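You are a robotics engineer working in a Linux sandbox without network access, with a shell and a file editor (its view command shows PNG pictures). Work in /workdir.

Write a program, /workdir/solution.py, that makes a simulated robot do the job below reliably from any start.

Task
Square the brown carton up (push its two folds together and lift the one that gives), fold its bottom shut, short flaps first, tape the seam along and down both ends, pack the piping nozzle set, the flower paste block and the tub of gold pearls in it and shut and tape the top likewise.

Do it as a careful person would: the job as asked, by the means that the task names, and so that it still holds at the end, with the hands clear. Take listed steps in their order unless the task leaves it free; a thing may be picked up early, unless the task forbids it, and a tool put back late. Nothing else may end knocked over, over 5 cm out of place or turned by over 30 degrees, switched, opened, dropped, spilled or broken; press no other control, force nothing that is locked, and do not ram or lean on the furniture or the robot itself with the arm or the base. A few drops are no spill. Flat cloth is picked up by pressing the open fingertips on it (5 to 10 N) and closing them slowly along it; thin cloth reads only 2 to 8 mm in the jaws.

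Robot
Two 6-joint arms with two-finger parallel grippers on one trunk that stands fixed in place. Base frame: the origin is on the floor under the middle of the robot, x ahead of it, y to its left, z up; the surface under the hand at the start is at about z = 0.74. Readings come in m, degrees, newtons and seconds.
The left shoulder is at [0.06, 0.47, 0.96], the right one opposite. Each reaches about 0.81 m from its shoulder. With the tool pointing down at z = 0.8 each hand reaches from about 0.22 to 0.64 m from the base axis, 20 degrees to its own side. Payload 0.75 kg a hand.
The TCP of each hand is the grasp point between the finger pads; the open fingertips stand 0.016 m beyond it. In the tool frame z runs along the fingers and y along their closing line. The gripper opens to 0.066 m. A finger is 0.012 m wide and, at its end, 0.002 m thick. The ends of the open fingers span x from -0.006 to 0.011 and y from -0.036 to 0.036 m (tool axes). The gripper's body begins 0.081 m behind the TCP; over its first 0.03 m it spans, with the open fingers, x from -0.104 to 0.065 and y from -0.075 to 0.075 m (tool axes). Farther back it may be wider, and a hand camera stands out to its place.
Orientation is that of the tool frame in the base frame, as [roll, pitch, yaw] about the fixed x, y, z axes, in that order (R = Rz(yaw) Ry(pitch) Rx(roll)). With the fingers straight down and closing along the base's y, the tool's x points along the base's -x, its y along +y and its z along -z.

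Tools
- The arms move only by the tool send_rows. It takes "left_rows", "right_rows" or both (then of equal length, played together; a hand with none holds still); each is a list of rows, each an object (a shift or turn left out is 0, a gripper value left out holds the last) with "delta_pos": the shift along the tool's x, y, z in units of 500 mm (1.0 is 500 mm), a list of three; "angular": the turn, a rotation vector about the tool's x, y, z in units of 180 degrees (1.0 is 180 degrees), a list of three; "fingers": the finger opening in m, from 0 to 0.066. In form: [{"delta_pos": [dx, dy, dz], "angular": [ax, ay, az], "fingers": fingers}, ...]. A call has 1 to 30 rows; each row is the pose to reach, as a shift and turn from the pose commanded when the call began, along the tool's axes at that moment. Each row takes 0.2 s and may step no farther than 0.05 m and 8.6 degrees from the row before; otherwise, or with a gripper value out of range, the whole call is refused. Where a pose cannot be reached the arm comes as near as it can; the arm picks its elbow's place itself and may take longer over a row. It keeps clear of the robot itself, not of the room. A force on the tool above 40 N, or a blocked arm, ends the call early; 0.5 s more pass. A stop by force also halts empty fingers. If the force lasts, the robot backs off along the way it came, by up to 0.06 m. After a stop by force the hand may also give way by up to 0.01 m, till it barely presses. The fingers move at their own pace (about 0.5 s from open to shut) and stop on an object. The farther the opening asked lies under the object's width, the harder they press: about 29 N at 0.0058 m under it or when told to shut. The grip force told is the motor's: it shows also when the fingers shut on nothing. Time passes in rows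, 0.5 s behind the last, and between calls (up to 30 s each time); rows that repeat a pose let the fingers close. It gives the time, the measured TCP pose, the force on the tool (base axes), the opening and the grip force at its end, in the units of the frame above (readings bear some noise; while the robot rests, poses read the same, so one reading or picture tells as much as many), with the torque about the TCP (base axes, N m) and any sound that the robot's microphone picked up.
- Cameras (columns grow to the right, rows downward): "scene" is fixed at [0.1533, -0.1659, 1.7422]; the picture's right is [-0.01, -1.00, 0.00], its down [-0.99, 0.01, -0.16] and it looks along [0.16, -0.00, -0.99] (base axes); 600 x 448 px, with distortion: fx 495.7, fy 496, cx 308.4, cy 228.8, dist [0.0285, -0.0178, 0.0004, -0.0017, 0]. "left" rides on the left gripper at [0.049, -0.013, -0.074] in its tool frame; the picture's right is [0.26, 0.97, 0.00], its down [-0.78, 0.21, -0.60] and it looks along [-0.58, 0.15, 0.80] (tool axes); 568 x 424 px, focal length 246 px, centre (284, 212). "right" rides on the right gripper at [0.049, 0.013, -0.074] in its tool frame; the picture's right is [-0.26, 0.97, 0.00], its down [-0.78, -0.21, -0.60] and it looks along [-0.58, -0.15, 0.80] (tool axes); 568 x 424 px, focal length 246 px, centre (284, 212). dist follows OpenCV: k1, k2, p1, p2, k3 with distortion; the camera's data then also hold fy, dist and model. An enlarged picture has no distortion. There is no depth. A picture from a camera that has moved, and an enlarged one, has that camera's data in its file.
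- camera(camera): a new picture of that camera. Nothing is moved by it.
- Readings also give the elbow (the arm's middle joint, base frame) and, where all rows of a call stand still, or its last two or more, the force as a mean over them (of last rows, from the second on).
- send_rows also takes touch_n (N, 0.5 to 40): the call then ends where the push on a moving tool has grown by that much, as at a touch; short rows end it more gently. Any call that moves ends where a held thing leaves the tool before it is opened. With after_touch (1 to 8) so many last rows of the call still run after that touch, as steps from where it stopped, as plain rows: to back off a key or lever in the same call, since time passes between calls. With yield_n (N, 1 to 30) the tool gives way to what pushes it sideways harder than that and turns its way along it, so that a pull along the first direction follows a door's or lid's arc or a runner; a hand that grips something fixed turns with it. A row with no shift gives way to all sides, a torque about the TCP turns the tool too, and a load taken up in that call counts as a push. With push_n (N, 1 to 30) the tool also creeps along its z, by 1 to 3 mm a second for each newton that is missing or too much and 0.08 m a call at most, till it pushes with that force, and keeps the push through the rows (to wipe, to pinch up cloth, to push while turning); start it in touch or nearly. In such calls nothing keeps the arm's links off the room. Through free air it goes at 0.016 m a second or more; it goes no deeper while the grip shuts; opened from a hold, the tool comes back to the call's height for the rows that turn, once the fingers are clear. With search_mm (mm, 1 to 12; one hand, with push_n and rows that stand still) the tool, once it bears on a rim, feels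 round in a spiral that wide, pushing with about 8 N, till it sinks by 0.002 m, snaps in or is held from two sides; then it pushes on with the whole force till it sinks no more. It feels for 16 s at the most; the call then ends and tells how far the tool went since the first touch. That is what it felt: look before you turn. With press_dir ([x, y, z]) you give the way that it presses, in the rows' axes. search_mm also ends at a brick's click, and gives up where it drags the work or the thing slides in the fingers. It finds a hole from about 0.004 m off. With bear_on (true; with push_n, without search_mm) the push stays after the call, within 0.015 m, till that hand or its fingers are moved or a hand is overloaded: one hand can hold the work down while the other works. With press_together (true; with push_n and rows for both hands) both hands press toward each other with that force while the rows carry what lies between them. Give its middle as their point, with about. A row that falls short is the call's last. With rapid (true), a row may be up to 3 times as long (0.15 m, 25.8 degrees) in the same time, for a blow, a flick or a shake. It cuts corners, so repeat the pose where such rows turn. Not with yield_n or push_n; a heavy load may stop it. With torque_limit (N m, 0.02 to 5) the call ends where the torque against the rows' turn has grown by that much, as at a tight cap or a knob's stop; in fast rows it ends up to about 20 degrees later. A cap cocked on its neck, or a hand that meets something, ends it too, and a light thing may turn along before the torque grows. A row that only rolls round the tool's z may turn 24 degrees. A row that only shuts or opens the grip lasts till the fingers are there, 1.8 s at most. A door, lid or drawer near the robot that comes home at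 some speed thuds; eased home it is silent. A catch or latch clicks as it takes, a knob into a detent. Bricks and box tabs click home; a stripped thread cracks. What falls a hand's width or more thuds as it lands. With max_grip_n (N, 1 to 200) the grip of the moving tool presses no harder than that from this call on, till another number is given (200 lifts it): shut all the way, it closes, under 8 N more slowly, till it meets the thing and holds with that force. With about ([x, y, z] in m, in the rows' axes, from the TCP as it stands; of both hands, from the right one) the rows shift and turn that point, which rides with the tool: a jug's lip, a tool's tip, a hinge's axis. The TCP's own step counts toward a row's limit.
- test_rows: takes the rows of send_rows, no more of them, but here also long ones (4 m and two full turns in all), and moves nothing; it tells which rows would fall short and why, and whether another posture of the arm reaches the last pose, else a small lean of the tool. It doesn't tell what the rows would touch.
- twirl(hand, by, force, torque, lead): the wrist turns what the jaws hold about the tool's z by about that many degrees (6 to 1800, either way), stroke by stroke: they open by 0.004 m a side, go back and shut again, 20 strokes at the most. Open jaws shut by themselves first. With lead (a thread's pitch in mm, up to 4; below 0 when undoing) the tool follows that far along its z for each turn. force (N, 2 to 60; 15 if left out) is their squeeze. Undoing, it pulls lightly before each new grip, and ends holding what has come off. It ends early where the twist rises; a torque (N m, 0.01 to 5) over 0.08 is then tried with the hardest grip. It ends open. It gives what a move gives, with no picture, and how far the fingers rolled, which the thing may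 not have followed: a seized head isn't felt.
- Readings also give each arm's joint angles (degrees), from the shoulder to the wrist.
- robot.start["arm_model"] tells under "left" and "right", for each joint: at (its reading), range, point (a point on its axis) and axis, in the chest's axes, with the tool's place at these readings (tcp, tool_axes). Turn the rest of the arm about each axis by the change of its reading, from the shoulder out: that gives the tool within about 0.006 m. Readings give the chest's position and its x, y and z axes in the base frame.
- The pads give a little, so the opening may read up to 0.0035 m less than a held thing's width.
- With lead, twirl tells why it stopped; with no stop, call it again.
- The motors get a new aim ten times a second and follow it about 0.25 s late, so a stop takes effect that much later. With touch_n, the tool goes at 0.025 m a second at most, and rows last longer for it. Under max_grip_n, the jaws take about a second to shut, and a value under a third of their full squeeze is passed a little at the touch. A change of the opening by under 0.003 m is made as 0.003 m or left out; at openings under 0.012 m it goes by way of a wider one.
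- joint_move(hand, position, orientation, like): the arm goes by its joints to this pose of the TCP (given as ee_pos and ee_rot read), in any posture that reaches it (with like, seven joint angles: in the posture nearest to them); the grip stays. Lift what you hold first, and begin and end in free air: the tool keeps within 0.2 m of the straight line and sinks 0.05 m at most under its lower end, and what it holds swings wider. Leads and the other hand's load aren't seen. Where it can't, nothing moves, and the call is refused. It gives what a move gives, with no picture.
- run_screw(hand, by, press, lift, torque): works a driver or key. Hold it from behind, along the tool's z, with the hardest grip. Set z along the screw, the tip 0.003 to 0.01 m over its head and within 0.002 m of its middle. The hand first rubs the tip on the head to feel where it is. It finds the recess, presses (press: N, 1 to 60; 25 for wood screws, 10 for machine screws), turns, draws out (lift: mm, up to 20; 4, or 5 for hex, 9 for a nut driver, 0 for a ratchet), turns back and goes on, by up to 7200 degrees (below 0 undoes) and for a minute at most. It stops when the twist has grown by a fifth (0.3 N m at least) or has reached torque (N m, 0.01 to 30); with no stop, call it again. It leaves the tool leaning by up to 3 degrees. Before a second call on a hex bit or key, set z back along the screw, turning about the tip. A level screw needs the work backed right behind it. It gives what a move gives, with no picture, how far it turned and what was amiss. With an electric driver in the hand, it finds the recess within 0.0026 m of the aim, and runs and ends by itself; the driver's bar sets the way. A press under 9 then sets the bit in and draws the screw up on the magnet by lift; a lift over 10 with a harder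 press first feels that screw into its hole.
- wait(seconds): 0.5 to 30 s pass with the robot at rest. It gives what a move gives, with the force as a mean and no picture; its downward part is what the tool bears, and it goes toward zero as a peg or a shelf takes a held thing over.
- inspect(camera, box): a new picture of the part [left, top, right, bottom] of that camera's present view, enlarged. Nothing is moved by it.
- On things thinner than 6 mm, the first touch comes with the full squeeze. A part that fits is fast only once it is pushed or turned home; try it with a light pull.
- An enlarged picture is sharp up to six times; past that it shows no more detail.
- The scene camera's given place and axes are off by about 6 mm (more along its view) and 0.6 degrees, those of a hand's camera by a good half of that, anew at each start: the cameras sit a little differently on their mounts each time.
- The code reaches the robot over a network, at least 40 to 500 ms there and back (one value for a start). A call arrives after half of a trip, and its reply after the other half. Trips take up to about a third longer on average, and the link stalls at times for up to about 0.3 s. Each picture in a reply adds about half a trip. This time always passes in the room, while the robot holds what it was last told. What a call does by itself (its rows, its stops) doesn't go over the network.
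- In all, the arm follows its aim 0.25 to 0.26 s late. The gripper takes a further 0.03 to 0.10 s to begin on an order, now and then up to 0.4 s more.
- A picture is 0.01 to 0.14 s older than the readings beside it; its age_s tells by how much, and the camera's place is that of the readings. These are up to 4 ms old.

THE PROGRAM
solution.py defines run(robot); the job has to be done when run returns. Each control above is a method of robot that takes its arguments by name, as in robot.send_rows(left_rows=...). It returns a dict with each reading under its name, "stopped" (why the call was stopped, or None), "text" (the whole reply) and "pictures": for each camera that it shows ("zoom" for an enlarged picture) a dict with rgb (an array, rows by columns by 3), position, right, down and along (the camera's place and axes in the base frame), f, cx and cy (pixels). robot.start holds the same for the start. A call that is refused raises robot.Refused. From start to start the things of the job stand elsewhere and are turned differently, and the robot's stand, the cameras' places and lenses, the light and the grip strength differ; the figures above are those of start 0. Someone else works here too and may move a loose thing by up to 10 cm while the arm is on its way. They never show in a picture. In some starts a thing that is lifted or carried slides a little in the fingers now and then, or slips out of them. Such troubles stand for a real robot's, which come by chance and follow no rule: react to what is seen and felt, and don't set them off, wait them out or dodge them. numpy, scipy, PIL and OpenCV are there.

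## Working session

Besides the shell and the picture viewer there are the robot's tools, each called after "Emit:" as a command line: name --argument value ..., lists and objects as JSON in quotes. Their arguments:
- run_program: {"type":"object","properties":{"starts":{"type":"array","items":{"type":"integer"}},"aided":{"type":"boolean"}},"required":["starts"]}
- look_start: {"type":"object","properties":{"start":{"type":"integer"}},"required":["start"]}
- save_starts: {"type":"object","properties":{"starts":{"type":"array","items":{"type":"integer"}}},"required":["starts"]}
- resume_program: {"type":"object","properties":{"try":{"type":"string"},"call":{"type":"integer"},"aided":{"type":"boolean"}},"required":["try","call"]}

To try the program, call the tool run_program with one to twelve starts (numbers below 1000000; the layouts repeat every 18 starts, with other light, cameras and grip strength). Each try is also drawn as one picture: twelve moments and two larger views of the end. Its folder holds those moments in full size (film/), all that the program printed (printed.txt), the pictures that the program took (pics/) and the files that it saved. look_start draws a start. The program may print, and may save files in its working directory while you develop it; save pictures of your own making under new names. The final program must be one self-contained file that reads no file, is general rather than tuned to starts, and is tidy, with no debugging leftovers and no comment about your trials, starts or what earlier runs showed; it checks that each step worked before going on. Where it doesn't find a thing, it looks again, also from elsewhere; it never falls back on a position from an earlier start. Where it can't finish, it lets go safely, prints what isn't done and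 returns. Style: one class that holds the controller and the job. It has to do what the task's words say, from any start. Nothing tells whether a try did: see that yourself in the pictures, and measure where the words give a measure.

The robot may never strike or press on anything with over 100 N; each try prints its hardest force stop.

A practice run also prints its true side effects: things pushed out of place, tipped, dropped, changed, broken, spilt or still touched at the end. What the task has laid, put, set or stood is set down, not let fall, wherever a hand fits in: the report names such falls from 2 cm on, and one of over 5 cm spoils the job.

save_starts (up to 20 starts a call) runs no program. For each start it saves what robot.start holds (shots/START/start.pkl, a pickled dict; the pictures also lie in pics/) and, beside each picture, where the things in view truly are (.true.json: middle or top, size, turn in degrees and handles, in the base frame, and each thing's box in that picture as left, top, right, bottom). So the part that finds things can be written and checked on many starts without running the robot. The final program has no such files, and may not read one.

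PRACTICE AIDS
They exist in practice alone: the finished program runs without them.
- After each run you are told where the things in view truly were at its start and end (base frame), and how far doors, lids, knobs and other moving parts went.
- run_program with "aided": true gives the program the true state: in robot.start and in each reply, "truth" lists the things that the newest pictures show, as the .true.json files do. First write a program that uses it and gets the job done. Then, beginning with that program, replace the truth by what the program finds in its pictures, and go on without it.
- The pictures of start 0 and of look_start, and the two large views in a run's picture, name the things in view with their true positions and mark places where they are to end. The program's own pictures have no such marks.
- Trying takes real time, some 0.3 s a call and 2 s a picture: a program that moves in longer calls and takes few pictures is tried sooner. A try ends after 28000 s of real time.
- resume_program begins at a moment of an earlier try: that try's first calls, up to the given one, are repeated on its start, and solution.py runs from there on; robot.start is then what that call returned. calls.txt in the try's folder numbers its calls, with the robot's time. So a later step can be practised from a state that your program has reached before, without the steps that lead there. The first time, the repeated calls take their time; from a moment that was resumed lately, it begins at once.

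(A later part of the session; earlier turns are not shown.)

Emit:
run_program --starts '[1,2,4,5,14,17,18,21,25,26,28,31]' --aided true

```text
start 1: the program ran to its end; ended at 313 s after 167 calls; force stops 1, the hardest at 48 N; side effects: kit gun was pushed out of place; picture: runs/062_start1/film.png
truly, at the start (base frame, m): brown carton middle [0.361, -0.09, 0.742], turned -87.0 degrees; piping nozzle set middle [0.277, 0.089, 0.76], turned -81.0 degrees; brown carton inside top [0.316, -0.092, 0.818], turned -87.0 degrees; flower paste block middle [0.379, 0.15, 0.757], turned -91.0 degrees; tub of gold pearls middle [0.52, 0.115, 0.772], turned -116.0 degrees; brown carton front bottom flap middle [0.272, -0.095, 0.742], turned to 0.0 degrees (shut 90.0, open 0.0); brown carton left bottom flap middle [0.274, -0.065, 0.748], turned to 0.0 degrees (shut 90.0, open 0.0); brown carton left wall middle [0.359, -0.059, 0.748], turned to 2.0 degrees (shut 90.0, open 0.0); brown carton back wall middle [0.37, -0.239, 0.751], turned to 178.0 degrees (shut 90.0, open 0.0); brown carton back bottom flap middle [0.281, -0.245, 0.751], turned to 0.0 degrees (shut 90.0, open 0.0); brown carton left top flap middle [0.444, -0.054, 0.748], turned to 0.0 degrees (shut 90.0, open 0.0); brown carton front top flap middle [0.449, -0.084, 0.742], turned to 0.0 degrees (shut 90.0, open 0.0); brown carton back top flap middle [0.458, -0.234, 0.751], turned to 0.0 degrees (shut 90.0, open 0.0); red tape gun middle [0.387, -0.444, 0.769], turned 2.0 degrees; carton leaflet middle [0.698, -0.216, 0.873], turned -87.0 degrees
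truly, at the end (base frame, m): brown carton middle [0.306, -0.291, 0.764], turned -87.0 degrees; piping nozzle set middle [0.422, 0.346, 0.76], turned -90.0 degrees; flower paste block middle [0.512, 0.347, 0.757], turned -89.0 degrees; tub of gold pearls middle [0.503, 0.25, 0.772], turned -145.0 degrees; brown carton left top flap middle [0.382, -0.169, 0.821], turned to 1.1 degrees (shut 90.0, open 0.0); brown carton left wall middle [0.297, -0.174, 0.819], turned to 88.0 degrees (shut 90.0, open 0.0); brown carton back top flap middle [0.389, -0.26, 0.918], turned to 0.0 degrees (shut 90.0, open 0.0); brown carton back wall middle [0.3, -0.265, 0.916], turned to 92.0 degrees (shut 90.0, open 0.0); brown carton left bottom flap middle [0.212, -0.179, 0.816], turned to 0.2 degrees (shut 90.0, open 0.0); brown carton back bottom flap middle [0.211, -0.271, 0.913], turned to -0.0 degrees (shut 90.0, open 0.0); brown carton front top flap middle [0.394, -0.285, 0.769], turned to 2.5 degrees (shut 90.0, open 0.0); brown carton right top flap middle [0.393, -0.377, 0.864], turned to 0.5 degrees (shut 90.0, open 0.0); brown carton right wall middle [0.309, -0.383, 0.862], turned to 88.0 degrees (shut 90.0, open 0.0); brown carton front bottom flap middle [0.217, -0.296, 0.763], turned to 1.3 degrees (shut 90.0, open 0.0); brown carton right bottom flap middle [0.224, -0.388, 0.859], turned to -0.2 degrees (shut 90.0, open 0.0); red tape gun middle [0.438, -0.453, 0.769], turned 28.0 degrees
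truly, parts that move: brown carton front bottom flap turns from 90 (shut) to 0 (open) degrees: 0 at the start, 0 to 4.4 on the way, 1.3 at the end; brown carton left bottom flap turns from 90 (shut) to 0 (open) degrees: 0 at the start, 0 to 0.7 on the way, 0.2 at the end; brown carton left wall turns from 90 (shut) to 0 (open) degrees: 2 at the start, 2 to 135.1 on the way, 88 at the end; brown carton back wall turns from 90 (shut) to 0 (open) degrees: 178 at the start, 45 to 178 on the way, 92 at the end; brown carton back bottom flap turns from 90 (shut) to 0 (open) degrees: 0 at the start, 0 to 0 on the way, -0 at the end; brown carton left top flap turns from 90 (shut) to 0 (open) degrees: 0 at the start, 0 to 1.1 on the way, 1.1 at the end; brown carton front top flap turns from 90 (shut) to 0 (open) degrees: 0 at the start, 0 to 15.1 on the way, 2.5 at the end; brown carton back top flap turns from 90 (shut) to 0 (open) degrees: 0 at the start, 0 to 0 on the way, 0 at the end
FAIL Setback('the flap is not in the jaws') ['stand_up:1412', 'check_pinch:1449', 'check_grip:1009', 'expect:2098', 'expect:1006']

start 2: the program ran to its end; ended at 1704 s after 837 calls; force stops 0; side effects: none; picture: runs/062_start2/film.png
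truly, at the start (base frame, m): brown carton middle [0.411, -0.183, 0.742], turned -121.0 degrees; piping nozzle set middle [0.297, 0.088, 0.76], turned -96.0 degrees; brown carton inside top [0.372, -0.161, 0.818], turned -121.0 degrees; flower paste block middle [0.41, 0.108, 0.757], turned 78.0 degrees; tub of gold pearls middle [0.509, 0.083, 0.772], turned -73.0 degrees; brown carton back wall middle [0.334, -0.312, 0.751], turned to 178.0 degrees (shut 90.0, open 0.0); brown carton left wall middle [0.426, -0.157, 0.748], turned to 2.0 degrees (shut 90.0, open 0.0); brown carton back top flap middle [0.41, -0.358, 0.751], turned to 0.0 degrees (shut 90.0, open 0.0); brown carton front top flap middle [0.487, -0.229, 0.742], turned to 0.0 degrees (shut 90.0, open 0.0); brown carton left top flap middle [0.499, -0.201, 0.748], turned to 0.0 degrees (shut 90.0, open 0.0); brown carton back bottom flap middle [0.258, -0.267, 0.751], turned to 0.0 degrees (shut 90.0, open 0.0); brown carton front bottom flap middle [0.334, -0.138, 0.742], turned to 0.0 degrees (shut 90.0, open 0.0); brown carton left bottom flap middle [0.353, -0.114, 0.748], turned to 0.0 degrees (shut 90.0, open 0.0); carton leaflet middle [0.704, -0.187, 0.873], turned -99.0 degrees; red tape gun middle [0.406, -0.515, 0.769], turned 4.0 degrees
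truly, at the end (base frame, m): brown carton middle [0.303, -0.2, 0.792], turned 131.0 degrees; red tape gun middle [0.41, -0.518, 0.769], turned 4.0 degrees
truly, parts that move: brown carton back wall turns from 90 (shut) to 0 (open) degrees: 178 at the start, 45 to 178 on the way, 88 at the end; brown carton left wall turns from 90 (shut) to 0 (open) degrees: 2 at the start, 2 to 135.1 on the way, 92 at the end; brown carton back top flap turns from 90 (shut) to 0 (open) degrees: 0 at the start, -26.8 to 90.3 on the way, 90.3 at the end; brown carton front top flap turns from 90 (shut) to 0 (open) degrees: 0 at the start, -27.3 to 90.3 on the way, 90.1 at the end; brown carton left top flap turns from 90 (shut) to 0 (open) degrees: 0 at the start, 0 to 138.8 on the way, 90 at the end; brown carton back bottom flap turns from 90 (shut) to 0 (open) degrees: 0 at the start, -23.6 to 90.4 on the way, 90 at the end; brown carton front bottom flap turns from 90 (shut) to 0 (open) degrees: 0 at the start, -4.7 to 90.4 on the way, 90 at the end; brown carton left bottom flap turns from 90 (shut) to 0 (open) degrees: 0 at the start, 0 to 136.8 on the way, 89.7 at the end

start 4: the program ran to its end; ended at 455 s after 253 calls; force stops 0; side effects: kit carton back bottom is still touched; picture: runs/062_start4/film.png
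truly, at the start (base frame, m): brown carton middle [0.361, -0.096, 0.742], turned -90.0 degrees; piping nozzle set middle [0.286, 0.167, 0.76], turned 114.0 degrees; brown carton inside top [0.316, -0.096, 0.818], turned -90.0 degrees; flower paste block middle [0.398, 0.14, 0.757], turned -172.0 degrees; tub of gold pearls middle [0.491, 0.114, 0.772], turned -91.0 degrees; brown carton left wall middle [0.361, -0.066, 0.748], turned to 2.0 degrees (shut 90.0, open 0.0); brown carton left top flap middle [0.446, -0.066, 0.748], turned to 0.0 degrees (shut 90.0, open 0.0); brown carton front top flap middle [0.45, -0.096, 0.742], turned to 0.0 degrees (shut 90.0, open 0.0); brown carton back wall middle [0.361, -0.246, 0.751], turned to 178.0 degrees (shut 90.0, open 0.0); brown carton back top flap middle [0.449, -0.246, 0.751], turned to 0.0 degrees (shut 90.0, open 0.0); brown carton left bottom flap middle [0.276, -0.066, 0.748], turned to 0.0 degrees (shut 90.0, open 0.0); brown carton front bottom flap middle [0.272, -0.096, 0.742], turned to 0.0 degrees (shut 90.0, open 0.0); brown carton back bottom flap middle [0.272, -0.246, 0.751], turned to 0.0 degrees (shut 90.0, open 0.0); carton leaflet middle [0.682, -0.145, 0.873], turned -96.0 degrees; red tape gun middle [0.415, -0.482, 0.769], turned -2.0 degrees
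truly, at the end (base frame, m): brown carton middle [0.339, -0.198, 0.866], turned -22.0 degrees; piping nozzle set middle [0.425, 0.344, 0.76], turned 89.0 degrees; brown carton inside top [0.369, -0.127, 0.911], turned -22.0 degrees; flower paste block middle [0.515, 0.344, 0.757], turned -89.0 degrees; tub of gold pearls middle [0.506, 0.25, 0.772], turned -91.0 degrees; brown carton back bottom flap middle [0.394, -0.061, 0.955], turned to 10.1 degrees (shut 90.0, open 0.0); brown carton front bottom flap middle [0.351, -0.17, 0.941], turned to 51.1 degrees (shut 90.0, open 0.0); brown carton left bottom flap middle [0.305, -0.1, 0.916], turned to 86.5 degrees (shut 90.0, open 0.0); brown carton back wall middle [0.396, -0.055, 0.866], turned to 89.4 degrees (shut 90.0, open 0.0); brown carton right bottom flap middle [0.431, -0.153, 0.913], turned to 90.8 degrees (shut 90.0, open 0.0); brown carton left wall middle [0.269, -0.086, 0.866], turned to 90.6 degrees (shut 90.0, open 0.0); brown carton right wall middle [0.467, -0.167, 0.866], turned to 90.6 degrees (shut 90.0, open 0.0); brown carton front top flap middle [0.34, -0.198, 0.778], turned to 0.6 degrees (shut 90.0, open 0.0); brown carton back top flap middle [0.397, -0.055, 0.778], turned to -0.4 degrees (shut 90.0, open 0.0); brown carton left top flap middle [0.269, -0.086, 0.782], turned to -0.0 degrees (shut 90.0, open 0.0); brown carton right top flap middle [0.467, -0.167, 0.782], turned to 0.0 degrees (shut 90.0, open 0.0)
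truly, parts that move: brown carton left wall turns from 90 (shut) to 0 (open) degrees: 2 at the start, 2 to 135.1 on the way, 90.6 at the end; brown carton left top flap turns from 90 (shut) to 0 (open) degrees: 0 at the start, 0 to 0 on the way, -0 at the end; brown carton front top flap turns from 90 (shut) to 0 (open) degrees: 0 at the start, -1.8 to 5 on the way, 0.6 at the end; brown carton back wall turns from 90 (shut) to 0 (open) degrees: 178 at the start, 45 to 178 on the way, 89.4 at the end; brown carton back top flap turns from 90 (shut) to 0 (open) degrees: 0 at the start, -2.8 to 2.4 on the way, -0.4 at the end; brown carton left bottom flap turns from 90 (shut) to 0 (open) degrees: 0 at the start, -0.1 to 140.9 on the way, 86.5 at the end; brown carton front bottom flap turns from 90 (shut) to 0 (open) degrees: 0 at the start, -3.5 to 89.5 on the way, 51.1 at the end; brown carton back bottom flap turns from 90 (shut) to 0 (open) degrees: 0 at the start, -25.1 to 21.4 on the way, 10.1 at the end
FAIL Setback('the flap is not in the jaws') ['pinch:1466', 'check_pinch:1449', 'check_grip:1009', 'expect:2098', 'expect:1006']

start 5: the program ran to its end; ended at 1223 s after 615 calls; force stops 0; side effects: none; picture: runs/062_start5/film.png
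truly, at the start (base frame, m): brown carton middle [0.32, -0.05, 0.742], turned -90.0 degrees; piping nozzle set middle [0.23, 0.166, 0.76], turned -111.0 degrees; brown carton inside top [0.275, -0.05, 0.818], turned -90.0 degrees; flower paste block middle [0.336, 0.212, 0.757], turned -60.0 degrees; tub of gold pearls middle [0.445, 0.155, 0.772], turned -90.0 degrees; brown carton left wall middle [0.32, -0.02, 0.748], turned to 2.0 degrees (shut 90.0, open 0.0); brown carton left bottom flap middle [0.235, -0.02, 0.748], turned to 0.0 degrees (shut 90.0, open 0.0); brown carton front bottom flap middle [0.231, -0.05, 0.742], turned to 0.0 degrees (shut 90.0, open 0.0); brown carton back wall middle [0.32, -0.2, 0.751], turned to 178.0 degrees (shut 90.0, open 0.0); brown carton left top flap middle [0.405, -0.02, 0.748], turned to 0.0 degrees (shut 90.0, open 0.0); brown carton back bottom flap middle [0.231, -0.2, 0.751], turned to 0.0 degrees (shut 90.0, open 0.0); brown carton front top flap middle [0.409, -0.05, 0.742], turned to 0.0 degrees (shut 90.0, open 0.0); brown carton back top flap middle [0.409, -0.2, 0.751], turned to 0.0 degrees (shut 90.0, open 0.0); carton leaflet middle [0.64, -0.125, 0.873], turned -90.0 degrees
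truly, at the end (base frame, m): brown carton middle [0.271, -0.214, 0.792], turned 135.0 degrees; red tape gun middle [0.346, -0.444, 0.769], turned 10.0 degrees
truly, parts that move: brown carton left wall turns from 90 (shut) to 0 (open) degrees: 2 at the start, 2 to 135 on the way, 92.1 at the end; brown carton left bottom flap turns from 90 (shut) to 0 (open) degrees: 0 at the start, 0 to 135.8 on the way, 89.7 at the end; brown carton front bottom flap turns from 90 (shut) to 0 (open) degrees: 0 at the start, -3.3 to 90.3 on the way, 90 at the end; brown carton back wall turns from 90 (shut) to 0 (open) degrees: 178 at the start, 45 to 178 on the way, 87.9 at the end; brown carton left top flap turns from 90 (shut) to 0 (open) degrees: 0 at the start, 0 to 138.8 on the way, 90 at the end; brown carton back bottom flap turns from 90 (shut) to 0 (open) degrees: 0 at the start, -25.2 to 90.3 on the way, 90 at the end; brown carton front top flap turns from 90 (shut) to 0 (open) degrees: 0 at the start, -26.4 to 90.3 on the way, 90.1 at the end; brown carton back top flap turns from 90 (shut) to 0 (open) degrees: 0 at the start, -27.1 to 90.3 on the way, 90.3 at the end

start 14: the program ran to its end; ended at 1243 s after 611 calls; force stops 0; side effects: none; picture: runs/062_start14/film.png
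truly, at the start (base frame, m): brown carton middle [0.357, -0.128, 0.742], turned -79.0 degrees; piping nozzle set middle [0.286, 0.131, 0.76], turned -15.0 degrees; brown carton inside top [0.313, -0.137, 0.818], turned -79.0 degrees; flower paste block middle [0.407, 0.136, 0.757], turned 154.0 degrees; tub of gold pearls middle [0.513, 0.115, 0.772], turned -90.0 degrees; brown carton back wall middle [0.386, -0.275, 0.751], turned to 178.0 degrees (shut 90.0, open 0.0); brown carton back bottom flap middle [0.299, -0.293, 0.751], turned to 0.0 degrees (shut 90.0, open 0.0); brown carton back top flap middle [0.473, -0.258, 0.751], turned to 0.0 degrees (shut 90.0, open 0.0); brown carton front bottom flap middle [0.27, -0.146, 0.742], turned to 0.0 degrees (shut 90.0, open 0.0); brown carton left wall middle [0.351, -0.099, 0.748], turned to 2.0 degrees (shut 90.0, open 0.0); brown carton left bottom flap middle [0.268, -0.115, 0.748], turned to 0.0 degrees (shut 90.0, open 0.0); brown carton front top flap middle [0.444, -0.111, 0.742], turned to 0.0 degrees (shut 90.0, open 0.0); brown carton left top flap middle [0.434, -0.082, 0.748], turned to 0.0 degrees (shut 90.0, open 0.0); red tape gun middle [0.374, -0.508, 0.769], turned 23.0 degrees; carton leaflet middle [0.704, -0.239, 0.873], turned -101.0 degrees
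truly, at the end (base frame, m): brown carton middle [0.307, -0.207, 0.792], turned 135.0 degrees; red tape gun middle [0.375, -0.506, 0.769], turned 22.0 degrees
truly, parts that move: brown carton back wall turns from 90 (shut) to 0 (open) degrees: 178 at the start, 45 to 178 on the way, 87.8 at the end; brown carton back bottom flap turns from 90 (shut) to 0 (open) degrees: 0 at the start, -26.2 to 90.3 on the way, 90 at the end; brown carton back top flap turns from 90 (shut) to 0 (open) degrees: 0 at the start, -28 to 90.3 on the way, 90.3 at the end; brown carton front bottom flap turns from 90 (shut) to 0 (open) degrees: 0 at the start, -3.8 to 90.3 on the way, 90 at the end; brown carton left wall turns from 90 (shut) to 0 (open) degrees: 2 at the start, 2 to 135 on the way, 92.2 at the end; brown carton left bottom flap turns from 90 (shut) to 0 (open) degrees: 0 at the start, 0 to 143.2 on the way, 89.7 at the end; brown carton front top flap turns from 90 (shut) to 0 (open) degrees: 0 at the start, -28.4 to 90.3 on the way, 90.1 at the end; brown carton left top flap turns from 90 (shut) to 0 (open) degrees: 0 at the start, 0 to 138.8 on the way, 90 at the end

start 17: the program ran to its end; ended at 1495 s after 847 calls; force stops 4, the hardest at 40 N; side effects: none; picture: runs/062_start17/film.png
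truly, at the start (base frame, m): brown carton middle [0.32, -0.1, 0.742], turned -90.0 degrees; piping nozzle set middle [0.23, 0.092, 0.76], turned -169.0 degrees; brown carton inside top [0.275, -0.1, 0.818], turned -90.0 degrees; flower paste block middle [0.35, 0.125, 0.757], turned -90.0 degrees; tub of gold pearls middle [0.445, 0.105, 0.772], turned -90.0 degrees; red tape gun middle [0.345, -0.495, 0.769], turned 10.0 degrees; brown carton left wall middle [0.32, -0.07, 0.748], turned to 2.0 degrees (shut 90.0, open 0.0); brown carton left top flap middle [0.405, -0.07, 0.748], turned to 0.0 degrees (shut 90.0, open 0.0); brown carton left bottom flap middle [0.235, -0.07, 0.748], turned to 0.0 degrees (shut 90.0, open 0.0); brown carton right top flap middle [0.405, -0.28, 0.744], turned to -0.0 degrees (shut 90.0, open 0.0); brown carton front top flap middle [0.409, -0.1, 0.742], turned to 0.0 degrees (shut 90.0, open 0.0); brown carton back top flap middle [0.409, -0.25, 0.751], turned to 0.0 degrees (shut 90.0, open 0.0); brown carton front bottom flap middle [0.231, -0.1, 0.742], turned to 0.0 degrees (shut 90.0, open 0.0); brown carton back wall middle [0.32, -0.25, 0.751], turned to 178.0 degrees (shut 90.0, open 0.0); brown carton back bottom flap middle [0.231, -0.25, 0.751], turned to 0.0 degrees (shut 90.0, open 0.0); carton leaflet middle [0.64, -0.175, 0.873], turned -90.0 degrees
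truly, at the end (base frame, m): brown carton middle [0.281, -0.214, 0.792], turned 133.0 degrees; red tape gun middle [0.421, -0.518, 0.769], turned 16.0 degrees; brown carton right top flap middle [0.292, -0.115, 0.839], turned to 90.0 degrees (shut 90.0, open 0.0); brown carton left top flap middle [0.387, -0.214, 0.839], turned to 90.0 degrees (shut 90.0, open 0.0); brown carton right wall middle [0.267, -0.085, 0.792], turned to 92.2 degrees (shut 90.0, open 0.0); brown carton front top flap middle [0.309, -0.188, 0.843], turned to 90.2 degrees (shut 90.0, open 0.0); brown carton left wall middle [0.412, -0.243, 0.792], turned to 92.2 degrees (shut 90.0, open 0.0); brown carton back top flap middle [0.37, -0.14, 0.843], turned to 90.3 degrees (shut 90.0, open 0.0); brown carton back wall middle [0.398, -0.114, 0.792], turned to 87.8 degrees (shut 90.0, open 0.0)
truly, parts that move: brown carton left wall turns from 90 (shut) to 0 (open) degrees: 2 at the start, 2 to 135.1 on the way, 92.2 at the end; brown carton left top flap turns from 90 (shut) to 0 (open) degrees: 0 at the start, 0 to 139 on the way, 90 at the end; brown carton left bottom flap turns from 90 (shut) to 0 (open) degrees: 0 at the start, -0.5 to 141.8 on the way, 89.7 at the end; brown carton right top flap turns from 90 (shut) to 0 (open) degrees: -0 at the start, -0 to 132.1 on the way, 90 at the end; brown carton front top flap turns from 90 (shut) to 0 (open) degrees: 0 at the start, -26.7 to 90.3 on the way, 90.2 at the end; brown carton back top flap turns from 90 (shut) to 0 (open) degrees: 0 at the start, -27.9 to 90.3 on the way, 90.3 at the end; brown carton front bottom flap turns from 90 (shut) to 0 (open) degrees: 0 at the start, -2.5 to 90.4 on the way, 90 at the end; brown carton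 back wall turns from 90 (shut) to 0 (open) degrees: 178 at the start, 45 to 178 on the way, 87.8 at the end
FAIL Setback('the tape does not cover the seam and both ends') ['attempt:1076', 'tape_seam:1826', 'check_tape:1806', 'expect:2098', 'expect:1006']

start 18: the program ran to its end; ended at 1287 s after 618 calls; force stops 0; side effects: none; picture: runs/062_start18/film.png
truly, at the start (base frame, m): brown carton middle [0.32, -0.15, 0.742], turned -90.0 degrees; piping nozzle set middle [0.276, 0.102, 0.76], turned 77.0 degrees; brown carton inside top [0.275, -0.15, 0.818], turned -90.0 degrees; flower paste block middle [0.35, 0.075, 0.757], turned -90.0 degrees; tub of gold pearls middle [0.445, 0.055, 0.772], turned -90.0 degrees; brown carton back top flap middle [0.409, -0.3, 0.751], turned to 0.0 degrees (shut 90.0, open 0.0); brown carton back wall middle [0.32, -0.3, 0.751], turned to 178.0 degrees (shut 90.0, open 0.0); carton leaflet middle [0.64, -0.225, 0.873], turned -90.0 degrees; brown carton front top flap middle [0.409, -0.15, 0.742], turned to 0.0 degrees (shut 90.0, open 0.0); brown carton back bottom flap middle [0.231, -0.3, 0.751], turned to 0.0 degrees (shut 90.0, open 0.0); brown carton left top flap middle [0.405, -0.12, 0.748], turned to 0.0 degrees (shut 90.0, open 0.0); brown carton left wall middle [0.32, -0.12, 0.748], turned to 2.0 degrees (shut 90.0, open 0.0); red tape gun middle [0.345, -0.545, 0.769], turned 10.0 degrees; brown carton left bottom flap middle [0.235, -0.12, 0.748], turned to 0.0 degrees (shut 90.0, open 0.0); brown carton front bottom flap middle [0.231, -0.15, 0.742], turned to 0.0 degrees (shut 90.0, open 0.0)
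truly, at the end (base frame, m): brown carton middle [0.265, -0.196, 0.792], turned 127.0 degrees; red tape gun middle [0.343, -0.546, 0.769], turned 11.0 degrees
truly, parts that move: brown carton back top flap turns from 90 (shut) to 0 (open) degrees: 0 at the start, -28.8 to 90.3 on the way, 90.3 at the end; brown carton back wall turns from 90 (shut) to 0 (open) degrees: 178 at the start, 45 to 178 on the way, 87.8 at the end; brown carton front top flap turns from 90 (shut) to 0 (open) degrees: 0 at the start, -28.5 to 90.3 on the way, 90.2 at the end; brown carton back bottom flap turns from 90 (shut) to 0 (open) degrees: 0 at the start, -26.2 to 90.5 on the way, 90 at the end; brown carton left top flap turns from 90 (shut) to 0 (open) degrees: 0 at the start, 0 to 138.9 on the way, 90 at the end; brown carton left wall turns from 90 (shut) to 0 (open) degrees: 2 at the start, 2 to 135.1 on the way, 92.2 at the end; brown carton left bottom flap turns from 90 (shut) to 0 (open) degrees: 0 at the start, 0 to 156.5 on the way, 89.7 at the end; brown carton front bottom flap turns from 90 (shut) to 0 (open) degrees: 0 at the start, -5.7 to 90.5 on the way, 90 at the end

start 21: the program ran to its end; ended at 1238 s after 735 calls; force stops 0; side effects: none; picture: runs/062_start21/film.png
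truly, at the start (base frame, m): brown carton middle [0.396, -0.13, 0.742], turned -75.0 degrees; piping nozzle set middle [0.32, 0.071, 0.76], turned -23.0 degrees; brown carton inside top [0.353, -0.142, 0.818], turned -75.0 degrees; flower paste block middle [0.437, 0.096, 0.757], turned -63.0 degrees; tub of gold pearls middle [0.553, 0.106, 0.772], turned -63.0 degrees; brown carton back bottom flap middle [0.351, -0.298, 0.751], turned to 0.0 degrees (shut 90.0, open 0.0); brown carton back wall middle [0.436, -0.275, 0.751], turned to 178.0 degrees (shut 90.0, open 0.0); brown carton front bottom flap middle [0.311, -0.154, 0.742], turned to 0.0 degrees (shut 90.0, open 0.0); brown carton left bottom flap middle [0.306, -0.124, 0.748], turned to 0.0 degrees (shut 90.0, open 0.0); brown carton left wall middle [0.388, -0.101, 0.748], turned to 2.0 degrees (shut 90.0, open 0.0); brown carton back top flap middle [0.522, -0.251, 0.751], turned to 0.0 degrees (shut 90.0, open 0.0); red tape gun middle [0.427, -0.45, 0.769], turned 13.0 degrees; brown carton front top flap middle [0.482, -0.107, 0.742], turned to 0.0 degrees (shut 90.0, open 0.0); brown carton left top flap middle [0.47, -0.079, 0.748], turned to 0.0 degrees (shut 90.0, open 0.0); carton leaflet middle [0.724, -0.183, 0.873], turned -89.0 degrees
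truly, at the end (base frame, m): brown carton middle [0.281, -0.214, 0.792], turned 136.0 degrees
truly, parts that move: brown carton back bottom flap turns from 90 (shut) to 0 (open) degrees: 0 at the start, -26.9 to 90.3 on the way, 90 at the end; brown carton back wall turns from 90 (shut) to 0 (open) degrees: 178 at the start, 45 to 178 on the way, 87.9 at the end; brown carton front bottom flap turns from 90 (shut) to 0 (open) degrees: 0 at the start, -1.5 to 90.3 on the way, 90 at the end; brown carton left bottom flap turns from 90 (shut) to 0 (open) degrees: 0 at the start, -0.6 to 137.4 on the way, 89.7 at the end; brown carton left wall turns from 90 (shut) to 0 (open) degrees: 2 at the start, 2 to 135.1 on the way, 92.1 at the end; brown carton back top flap turns from 90 (shut) to 0 (open) degrees: 0 at the start, -28.6 to 90.3 on the way, 90.3 at the end; brown carton front top flap turns from 90 (shut) to 0 (open) degrees: 0 at the start, -28.8 to 90.3 on the way, 90.2 at the end; brown carton left top flap turns from 90 (shut) to 0 (open) degrees: 0 at the start, 0 to 138.8 on the way, 90 at the end

start 25: the program ran to its end; ended at 933 s after 540 calls; force stops 0; side effects: none; picture: runs/062_start25/film.png
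truly, at the start (base frame, m): piping nozzle set middle [0.406, 0.011, 0.76], turned 168.0 degrees; brown carton inside top [0.471, -0.192, 0.818], turned -124.0 degrees; flower paste block middle [0.519, 0.045, 0.757], turned -83.0 degrees; tub of gold pearls middle [0.6, 0.086, 0.772], turned -97.0 degrees; brown carton back bottom flap middle [0.349, -0.291, 0.751], turned to 0.0 degrees (shut 90.0, open 0.0); brown carton back wall middle [0.423, -0.341, 0.751], turned to 178.0 degrees (shut 90.0, open 0.0); brown carton front bottom flap middle [0.434, -0.167, 0.742], turned to 0.0 degrees (shut 90.0, open 0.0); brown carton left bottom flap middle [0.454, -0.144, 0.748], turned to 0.0 degrees (shut 90.0, open 0.0); brown carton left wall middle [0.524, -0.192, 0.748], turned to 2.0 degrees (shut 90.0, open 0.0); brown carton back top flap middle [0.496, -0.391, 0.751], turned to 0.0 degrees (shut 90.0, open 0.0); brown carton front top flap middle [0.581, -0.267, 0.742], turned to 0.0 degrees (shut 90.0, open 0.0); brown carton left top flap middle [0.594, -0.24, 0.748], turned to 0.0 degrees (shut 90.0, open 0.0)
truly, at the end (base frame, m): brown carton middle [0.344, -0.198, 0.866], turned -39.0 degrees; piping nozzle set middle [0.483, 0.342, 0.76], turned -91.0 degrees; brown carton inside top [0.392, -0.138, 0.911], turned -39.0 degrees; flower paste block middle [0.572, 0.329, 0.757], turned -91.0 degrees; tub of gold pearls middle [0.562, 0.238, 0.772], turned -123.0 degrees; brown carton front bottom flap middle [0.368, -0.168, 0.917], turned to 90.2 degrees (shut 90.0, open 0.0); brown carton left bottom flap middle [0.337, -0.091, 0.913], turned to 90.0 degrees (shut 90.0, open 0.0); brown carton right bottom flap middle [0.442, -0.18, 0.91],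 turned to 94.3 degrees (shut 90.0, open 0.0); brown carton left wall middle [0.306, -0.069, 0.866], turned to 92.3 degrees (shut 90.0, open 0.0); brown carton right wall middle [0.473, -0.202, 0.866], turned to 92.3 degrees (shut 90.0, open 0.0); brown carton back bottom flap middle [0.411, -0.103, 0.917], turned to 90.3 degrees (shut 90.0, open 0.0); brown carton back wall middle [0.435, -0.074, 0.866], turned to 87.7 degrees (shut 90.0, open 0.0); brown carton front top flap middle [0.345, -0.197, 0.778], turned to 1.1 degrees (shut 90.0, open 0.0); brown carton left top flap middle [0.306, -0.069, 0.782], turned to -0.0 degrees (shut 90.0, open 0.0); red tape gun middle [0.486, -0.579, 0.769], turned 11.0 degrees; brown carton back top flap middle [0.434, -0.074, 0.778], turned to 1.2 degrees (shut 90.0, open 0.0)
truly, parts that move: brown carton back bottom flap turns from 90 (shut) to 0 (open) degrees: 0 at the start, -26 to 90.4 on the way, 90.3 at the end; brown carton back wall turns from 90 (shut) to 0 (open) degrees: 178 at the start, 45 to 178 on the way, 87.7 at the end; brown carton front bottom flap turns from 90 (shut) to 0 (open) degrees: 0 at the start, -4.8 to 90.3 on the way, 90.2 at the end; brown carton left bottom flap turns from 90 (shut) to 0 (open) degrees: 0 at the start, -0.3 to 141.5 on the way, 90 at the end; brown carton left wall turns from 90 (shut) to 0 (open) degrees: 2 at the start, 2 to 135 on the way, 92.3 at the end; brown carton back top flap turns from 90 (shut) to 0 (open) degrees: 0 at the start, -1.3 to 3.1 on the way, 1.2 at the end; brown carton front top flap turns from 90 (shut) to 0 (open) degrees: 0 at the start, -2 to 3.3 on the way, 1.1 at the end; brown carton left top flap turns from 90 (shut) to 0 (open) degrees: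 0 at the start, 0 to 0 on the way, -0 at the end
FAIL Setback('the tape does not cover the seam and both ends') ['attempt:1076', 'tape_seam:1826', 'check_tape:1806', 'expect:2098', 'expect:1006']

start 26: the program ran to its end; ended at 1160 s after 665 calls; force stops 0; side effects: none; picture: runs/062_start26/film.png
truly, at the start (base frame, m): brown carton middle [0.318, -0.072, 0.742], turned -119.0 degrees; piping nozzle set middle [0.239, 0.158, 0.76], turned -105.0 degrees; brown carton inside top [0.279, -0.05, 0.818], turned -119.0 degrees; flower paste block middle [0.346, 0.152, 0.757], turned 69.0 degrees; tub of gold pearls middle [0.466, 0.174, 0.772], turned -113.0 degrees; red tape gun middle [0.335, -0.44, 0.769], turned 1.0 degrees; brown carton back top flap middle [0.322, -0.246, 0.751], turned to 0.0 degrees (shut 90.0, open 0.0); carton leaflet middle [0.579, -0.124, 0.873], turned -92.0 degrees; brown carton left bottom flap middle [0.259, -0.004, 0.748], turned to 0.0 degrees (shut 90.0, open 0.0); brown carton left wall middle [0.333, -0.046, 0.748], turned to 2.0 degrees (shut 90.0, open 0.0); brown carton front bottom flap middle [0.241, -0.029, 0.742], turned to 0.0 degrees (shut 90.0, open 0.0); brown carton left top flap middle [0.407, -0.088, 0.748], turned to 0.0 degrees (shut 90.0, open 0.0); brown carton back wall middle [0.244, -0.203, 0.751], turned to 178.0 degrees (shut 90.0, open 0.0); brown carton front top flap middle [0.395, -0.116, 0.742], turned to 0.0 degrees (shut 90.0, open 0.0)
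truly, at the end (base frame, m): brown carton middle [0.257, -0.215, 0.792], turned 134.0 degrees; red tape gun middle [0.334, -0.44, 0.769], turned 2.0 degrees
truly, parts that move: brown carton back top flap turns from 90 (shut) to 0 (open) degrees: 0 at the start, -27.9 to 90.3 on the way, 90.3 at the end; brown carton left bottom flap turns from 90 (shut) to 0 (open) degrees: 0 at the start, 0 to 139.2 on the way, 89.7 at the end; brown carton left wall turns from 90 (shut) to 0 (open) degrees: 2 at the start, 2 to 135.1 on the way, 92.2 at the end; brown carton front bottom flap turns from 90 (shut) to 0 (open) degrees: 0 at the start, -3.1 to 90.4 on the way, 90 at the end; brown carton left top flap turns from 90 (shut) to 0 (open) degrees: 0 at the start, 0 to 138.9 on the way, 90 at the end; brown carton back wall turns from 90 (shut) to 0 (open) degrees: 178 at the start, 45 to 178 on the way, 87.8 at the end; brown carton front top flap turns from 90 (shut) to 0 (open) degrees: 0 at the start, -28.3 to 90.3 on the way, 90.2 at the end; brown carton back bottom flap turns from 90 (shut) to 0 (open) degrees: 0 at the start, -24.1 to 90.4 on the way, 90 at the end

start 28: the program ran to its end; ended at 1163 s after 619 calls; force stops 0; side effects: none; picture: runs/062_start28/film.png
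truly, at the start (base frame, m): brown carton middle [0.352, -0.018, 0.742], turned -100.0 degrees; piping nozzle set middle [0.284, 0.248, 0.76], turned 39.0 degrees; brown carton inside top [0.308, -0.01, 0.818], turned -100.0 degrees; flower paste block middle [0.398, 0.242, 0.757], turned -127.0 degrees; tub of gold pearls middle [0.494, 0.216, 0.772], turned -70.0 degrees; brown carton back bottom flap middle [0.237, -0.149, 0.751], turned to 0.0 degrees (shut 90.0, open 0.0); brown carton front bottom flap middle [0.264, -0.001, 0.742], turned to 0.0 degrees (shut 90.0, open 0.0); brown carton left bottom flap middle [0.274, 0.027, 0.748], turned to 0.0 degrees (shut 90.0, open 0.0); brown carton back wall middle [0.324, -0.165, 0.751], turned to 178.0 degrees (shut 90.0, open 0.0); brown carton left wall middle [0.357, 0.012, 0.748], turned to 2.0 degrees (shut 90.0, open 0.0); brown carton back top flap middle [0.412, -0.181, 0.751], turned to 0.0 degrees (shut 90.0, open 0.0); brown carton left top flap middle [0.441, -0.004, 0.748], turned to 0.0 degrees (shut 90.0, open 0.0); brown carton front top flap middle [0.439, -0.034, 0.742], turned to 0.0 degrees (shut 90.0, open 0.0); red tape gun middle [0.389, -0.362, 0.769], turned 20.0 degrees
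truly, at the end (base frame, m): brown carton middle [0.282, -0.2, 0.792], turned 130.0 degrees
truly, parts that move: brown carton back bottom flap turns from 90 (shut) to 0 (open) degrees: 0 at the start, -24.6 to 90.4 on the way, 90 at the end; brown carton front bottom flap turns from 90 (shut) to 0 (open) degrees: 0 at the start, -2.5 to 90.4 on the way, 90 at the end; brown carton left bottom flap turns from 90 (shut) to 0 (open) degrees: 0 at the start, 0 to 135.1 on the way, 89.7 at the end; brown carton back wall turns from 90 (shut) to 0 (open) degrees: 178 at the start, 45 to 178 on the way, 88.1 at the end; brown carton left wall turns from 90 (shut) to 0 (open) degrees: 2 at the start, 2 to 135.1 on the way, 91.9 at the end; brown carton back top flap turns from 90 (shut) to 0 (open) degrees: 0 at the start, -29.2 to 90.3 on the way, 90.3 at the end; brown carton left top flap turns from 90 (shut) to 0 (open) degrees: 0 at the start, 0 to 139 on the way, 90 at the end; brown carton front top flap turns from 90 (shut) to 0 (open) degrees: 0 at the start, -28.8 to 90.3 on the way, 90.1 at the end

start 31: the program ran to its end; ended at 19 s after 18 calls; force stops 0; side effects: none; picture: runs/062_start31/film.png
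truly, at the start (base frame, m): brown carton middle [0.445, -0.201, 0.742], turned -116.0 degrees; piping nozzle set middle [0.354, 0.029, 0.76], turned -83.0 degrees; brown carton inside top [0.405, -0.181, 0.818], turned -116.0 degrees; flower paste block middle [0.439, 0.005, 0.757], turned -93.0 degrees; tub of gold pearls middle [0.525, 0.002, 0.772], turned -73.0 degrees; brown carton left bottom flap middle [0.382, -0.137, 0.748], turned to 0.0 degrees (shut 90.0, open 0.0); brown carton front bottom flap middle [0.365, -0.162, 0.742], turned to 0.0 degrees (shut 90.0, open 0.0); brown carton back wall middle [0.38, -0.336, 0.751], turned to 178.0 degrees (shut 90.0, open 0.0); brown carton back bottom flap middle [0.3, -0.297, 0.751], turned to 0.0 degrees (shut 90.0, open 0.0); brown carton right wall middle [0.367, -0.363, 0.744], turned to 2.0 degrees (shut 90.0, open 0.0); brown carton right bottom flap middle [0.29, -0.326, 0.744], turned to -0.0 degrees (shut 90.0, open 0.0); brown carton left wall middle [0.458, -0.174, 0.748], turned to 2.0 degrees (shut 90.0, open 0.0); brown carton back top flap middle [0.46, -0.374, 0.751], turned to 0.0 degrees (shut 90.0, open 0.0); brown carton right top flap middle [0.443, -0.4, 0.744], turned to -0.0 degrees (shut 90.0, open 0.0); brown carton front top flap middle [0.525, -0.239, 0.742], turned to 0.0 degrees (shut 90.0, open 0.0); brown carton left top flap middle [0.535, -0.21, 0.748], turned to 0.0 degrees (shut 90.0, open 0.0)
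truly, at the end (base frame, m): brown carton middle [0.445, -0.201, 0.742], turned -116.0 degrees; piping nozzle set middle [0.354, 0.029, 0.76], turned -83.0 degrees; brown carton inside top [0.405, -0.181, 0.818], turned -116.0 degrees; flower paste block middle [0.439, 0.005, 0.757], turned -93.0 degrees; tub of gold pearls middle [0.525, 0.002, 0.772], turned -73.0 degrees; red tape gun middle [0.43, -0.577, 0.769], turned 14.0 degrees
truly, parts that move: brown carton left bottom flap turns from 90 (shut) to 0 (open) degrees: 0 at the start, 0 to 0 on the way, 0 at the end; brown carton front bottom flap turns from 90 (shut) to 0 (open) degrees: 0 at the start, 0 to 0 on the way, 0 at the end; brown carton back wall turns from 90 (shut) to 0 (open) degrees: 178 at the start, 178 to 178 on the way, 178 at the end; brown carton back bottom flap turns from 90 (shut) to 0 (open) degrees: 0 at the start, 0 to 0 on the way, 0 at the end; brown carton right wall turns from 90 (shut) to 0 (open) degrees: 2 at the start, 2 to 2 on the way, 2 at the end; brown carton right bottom flap turns from 90 (shut) to 0 (open) degrees: -0 at the start, -0 to -0 on the way, -0 at the end; brown carton left wall turns from 90 (shut) to 0 (open) degrees: 2 at the start, 2 to 2 on the way, 2 at the end; brown carton back top flap turns from 90 (shut) to 0 (open) degrees: 0 at the start, 0 to 0 on the way, 0 at the end
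FAIL Setback('the flat carton is not seen') ['calibrate:1116', 'find_flat:2041', 'find_flat:1111', 'expect:2098', 'expect:1006']
```

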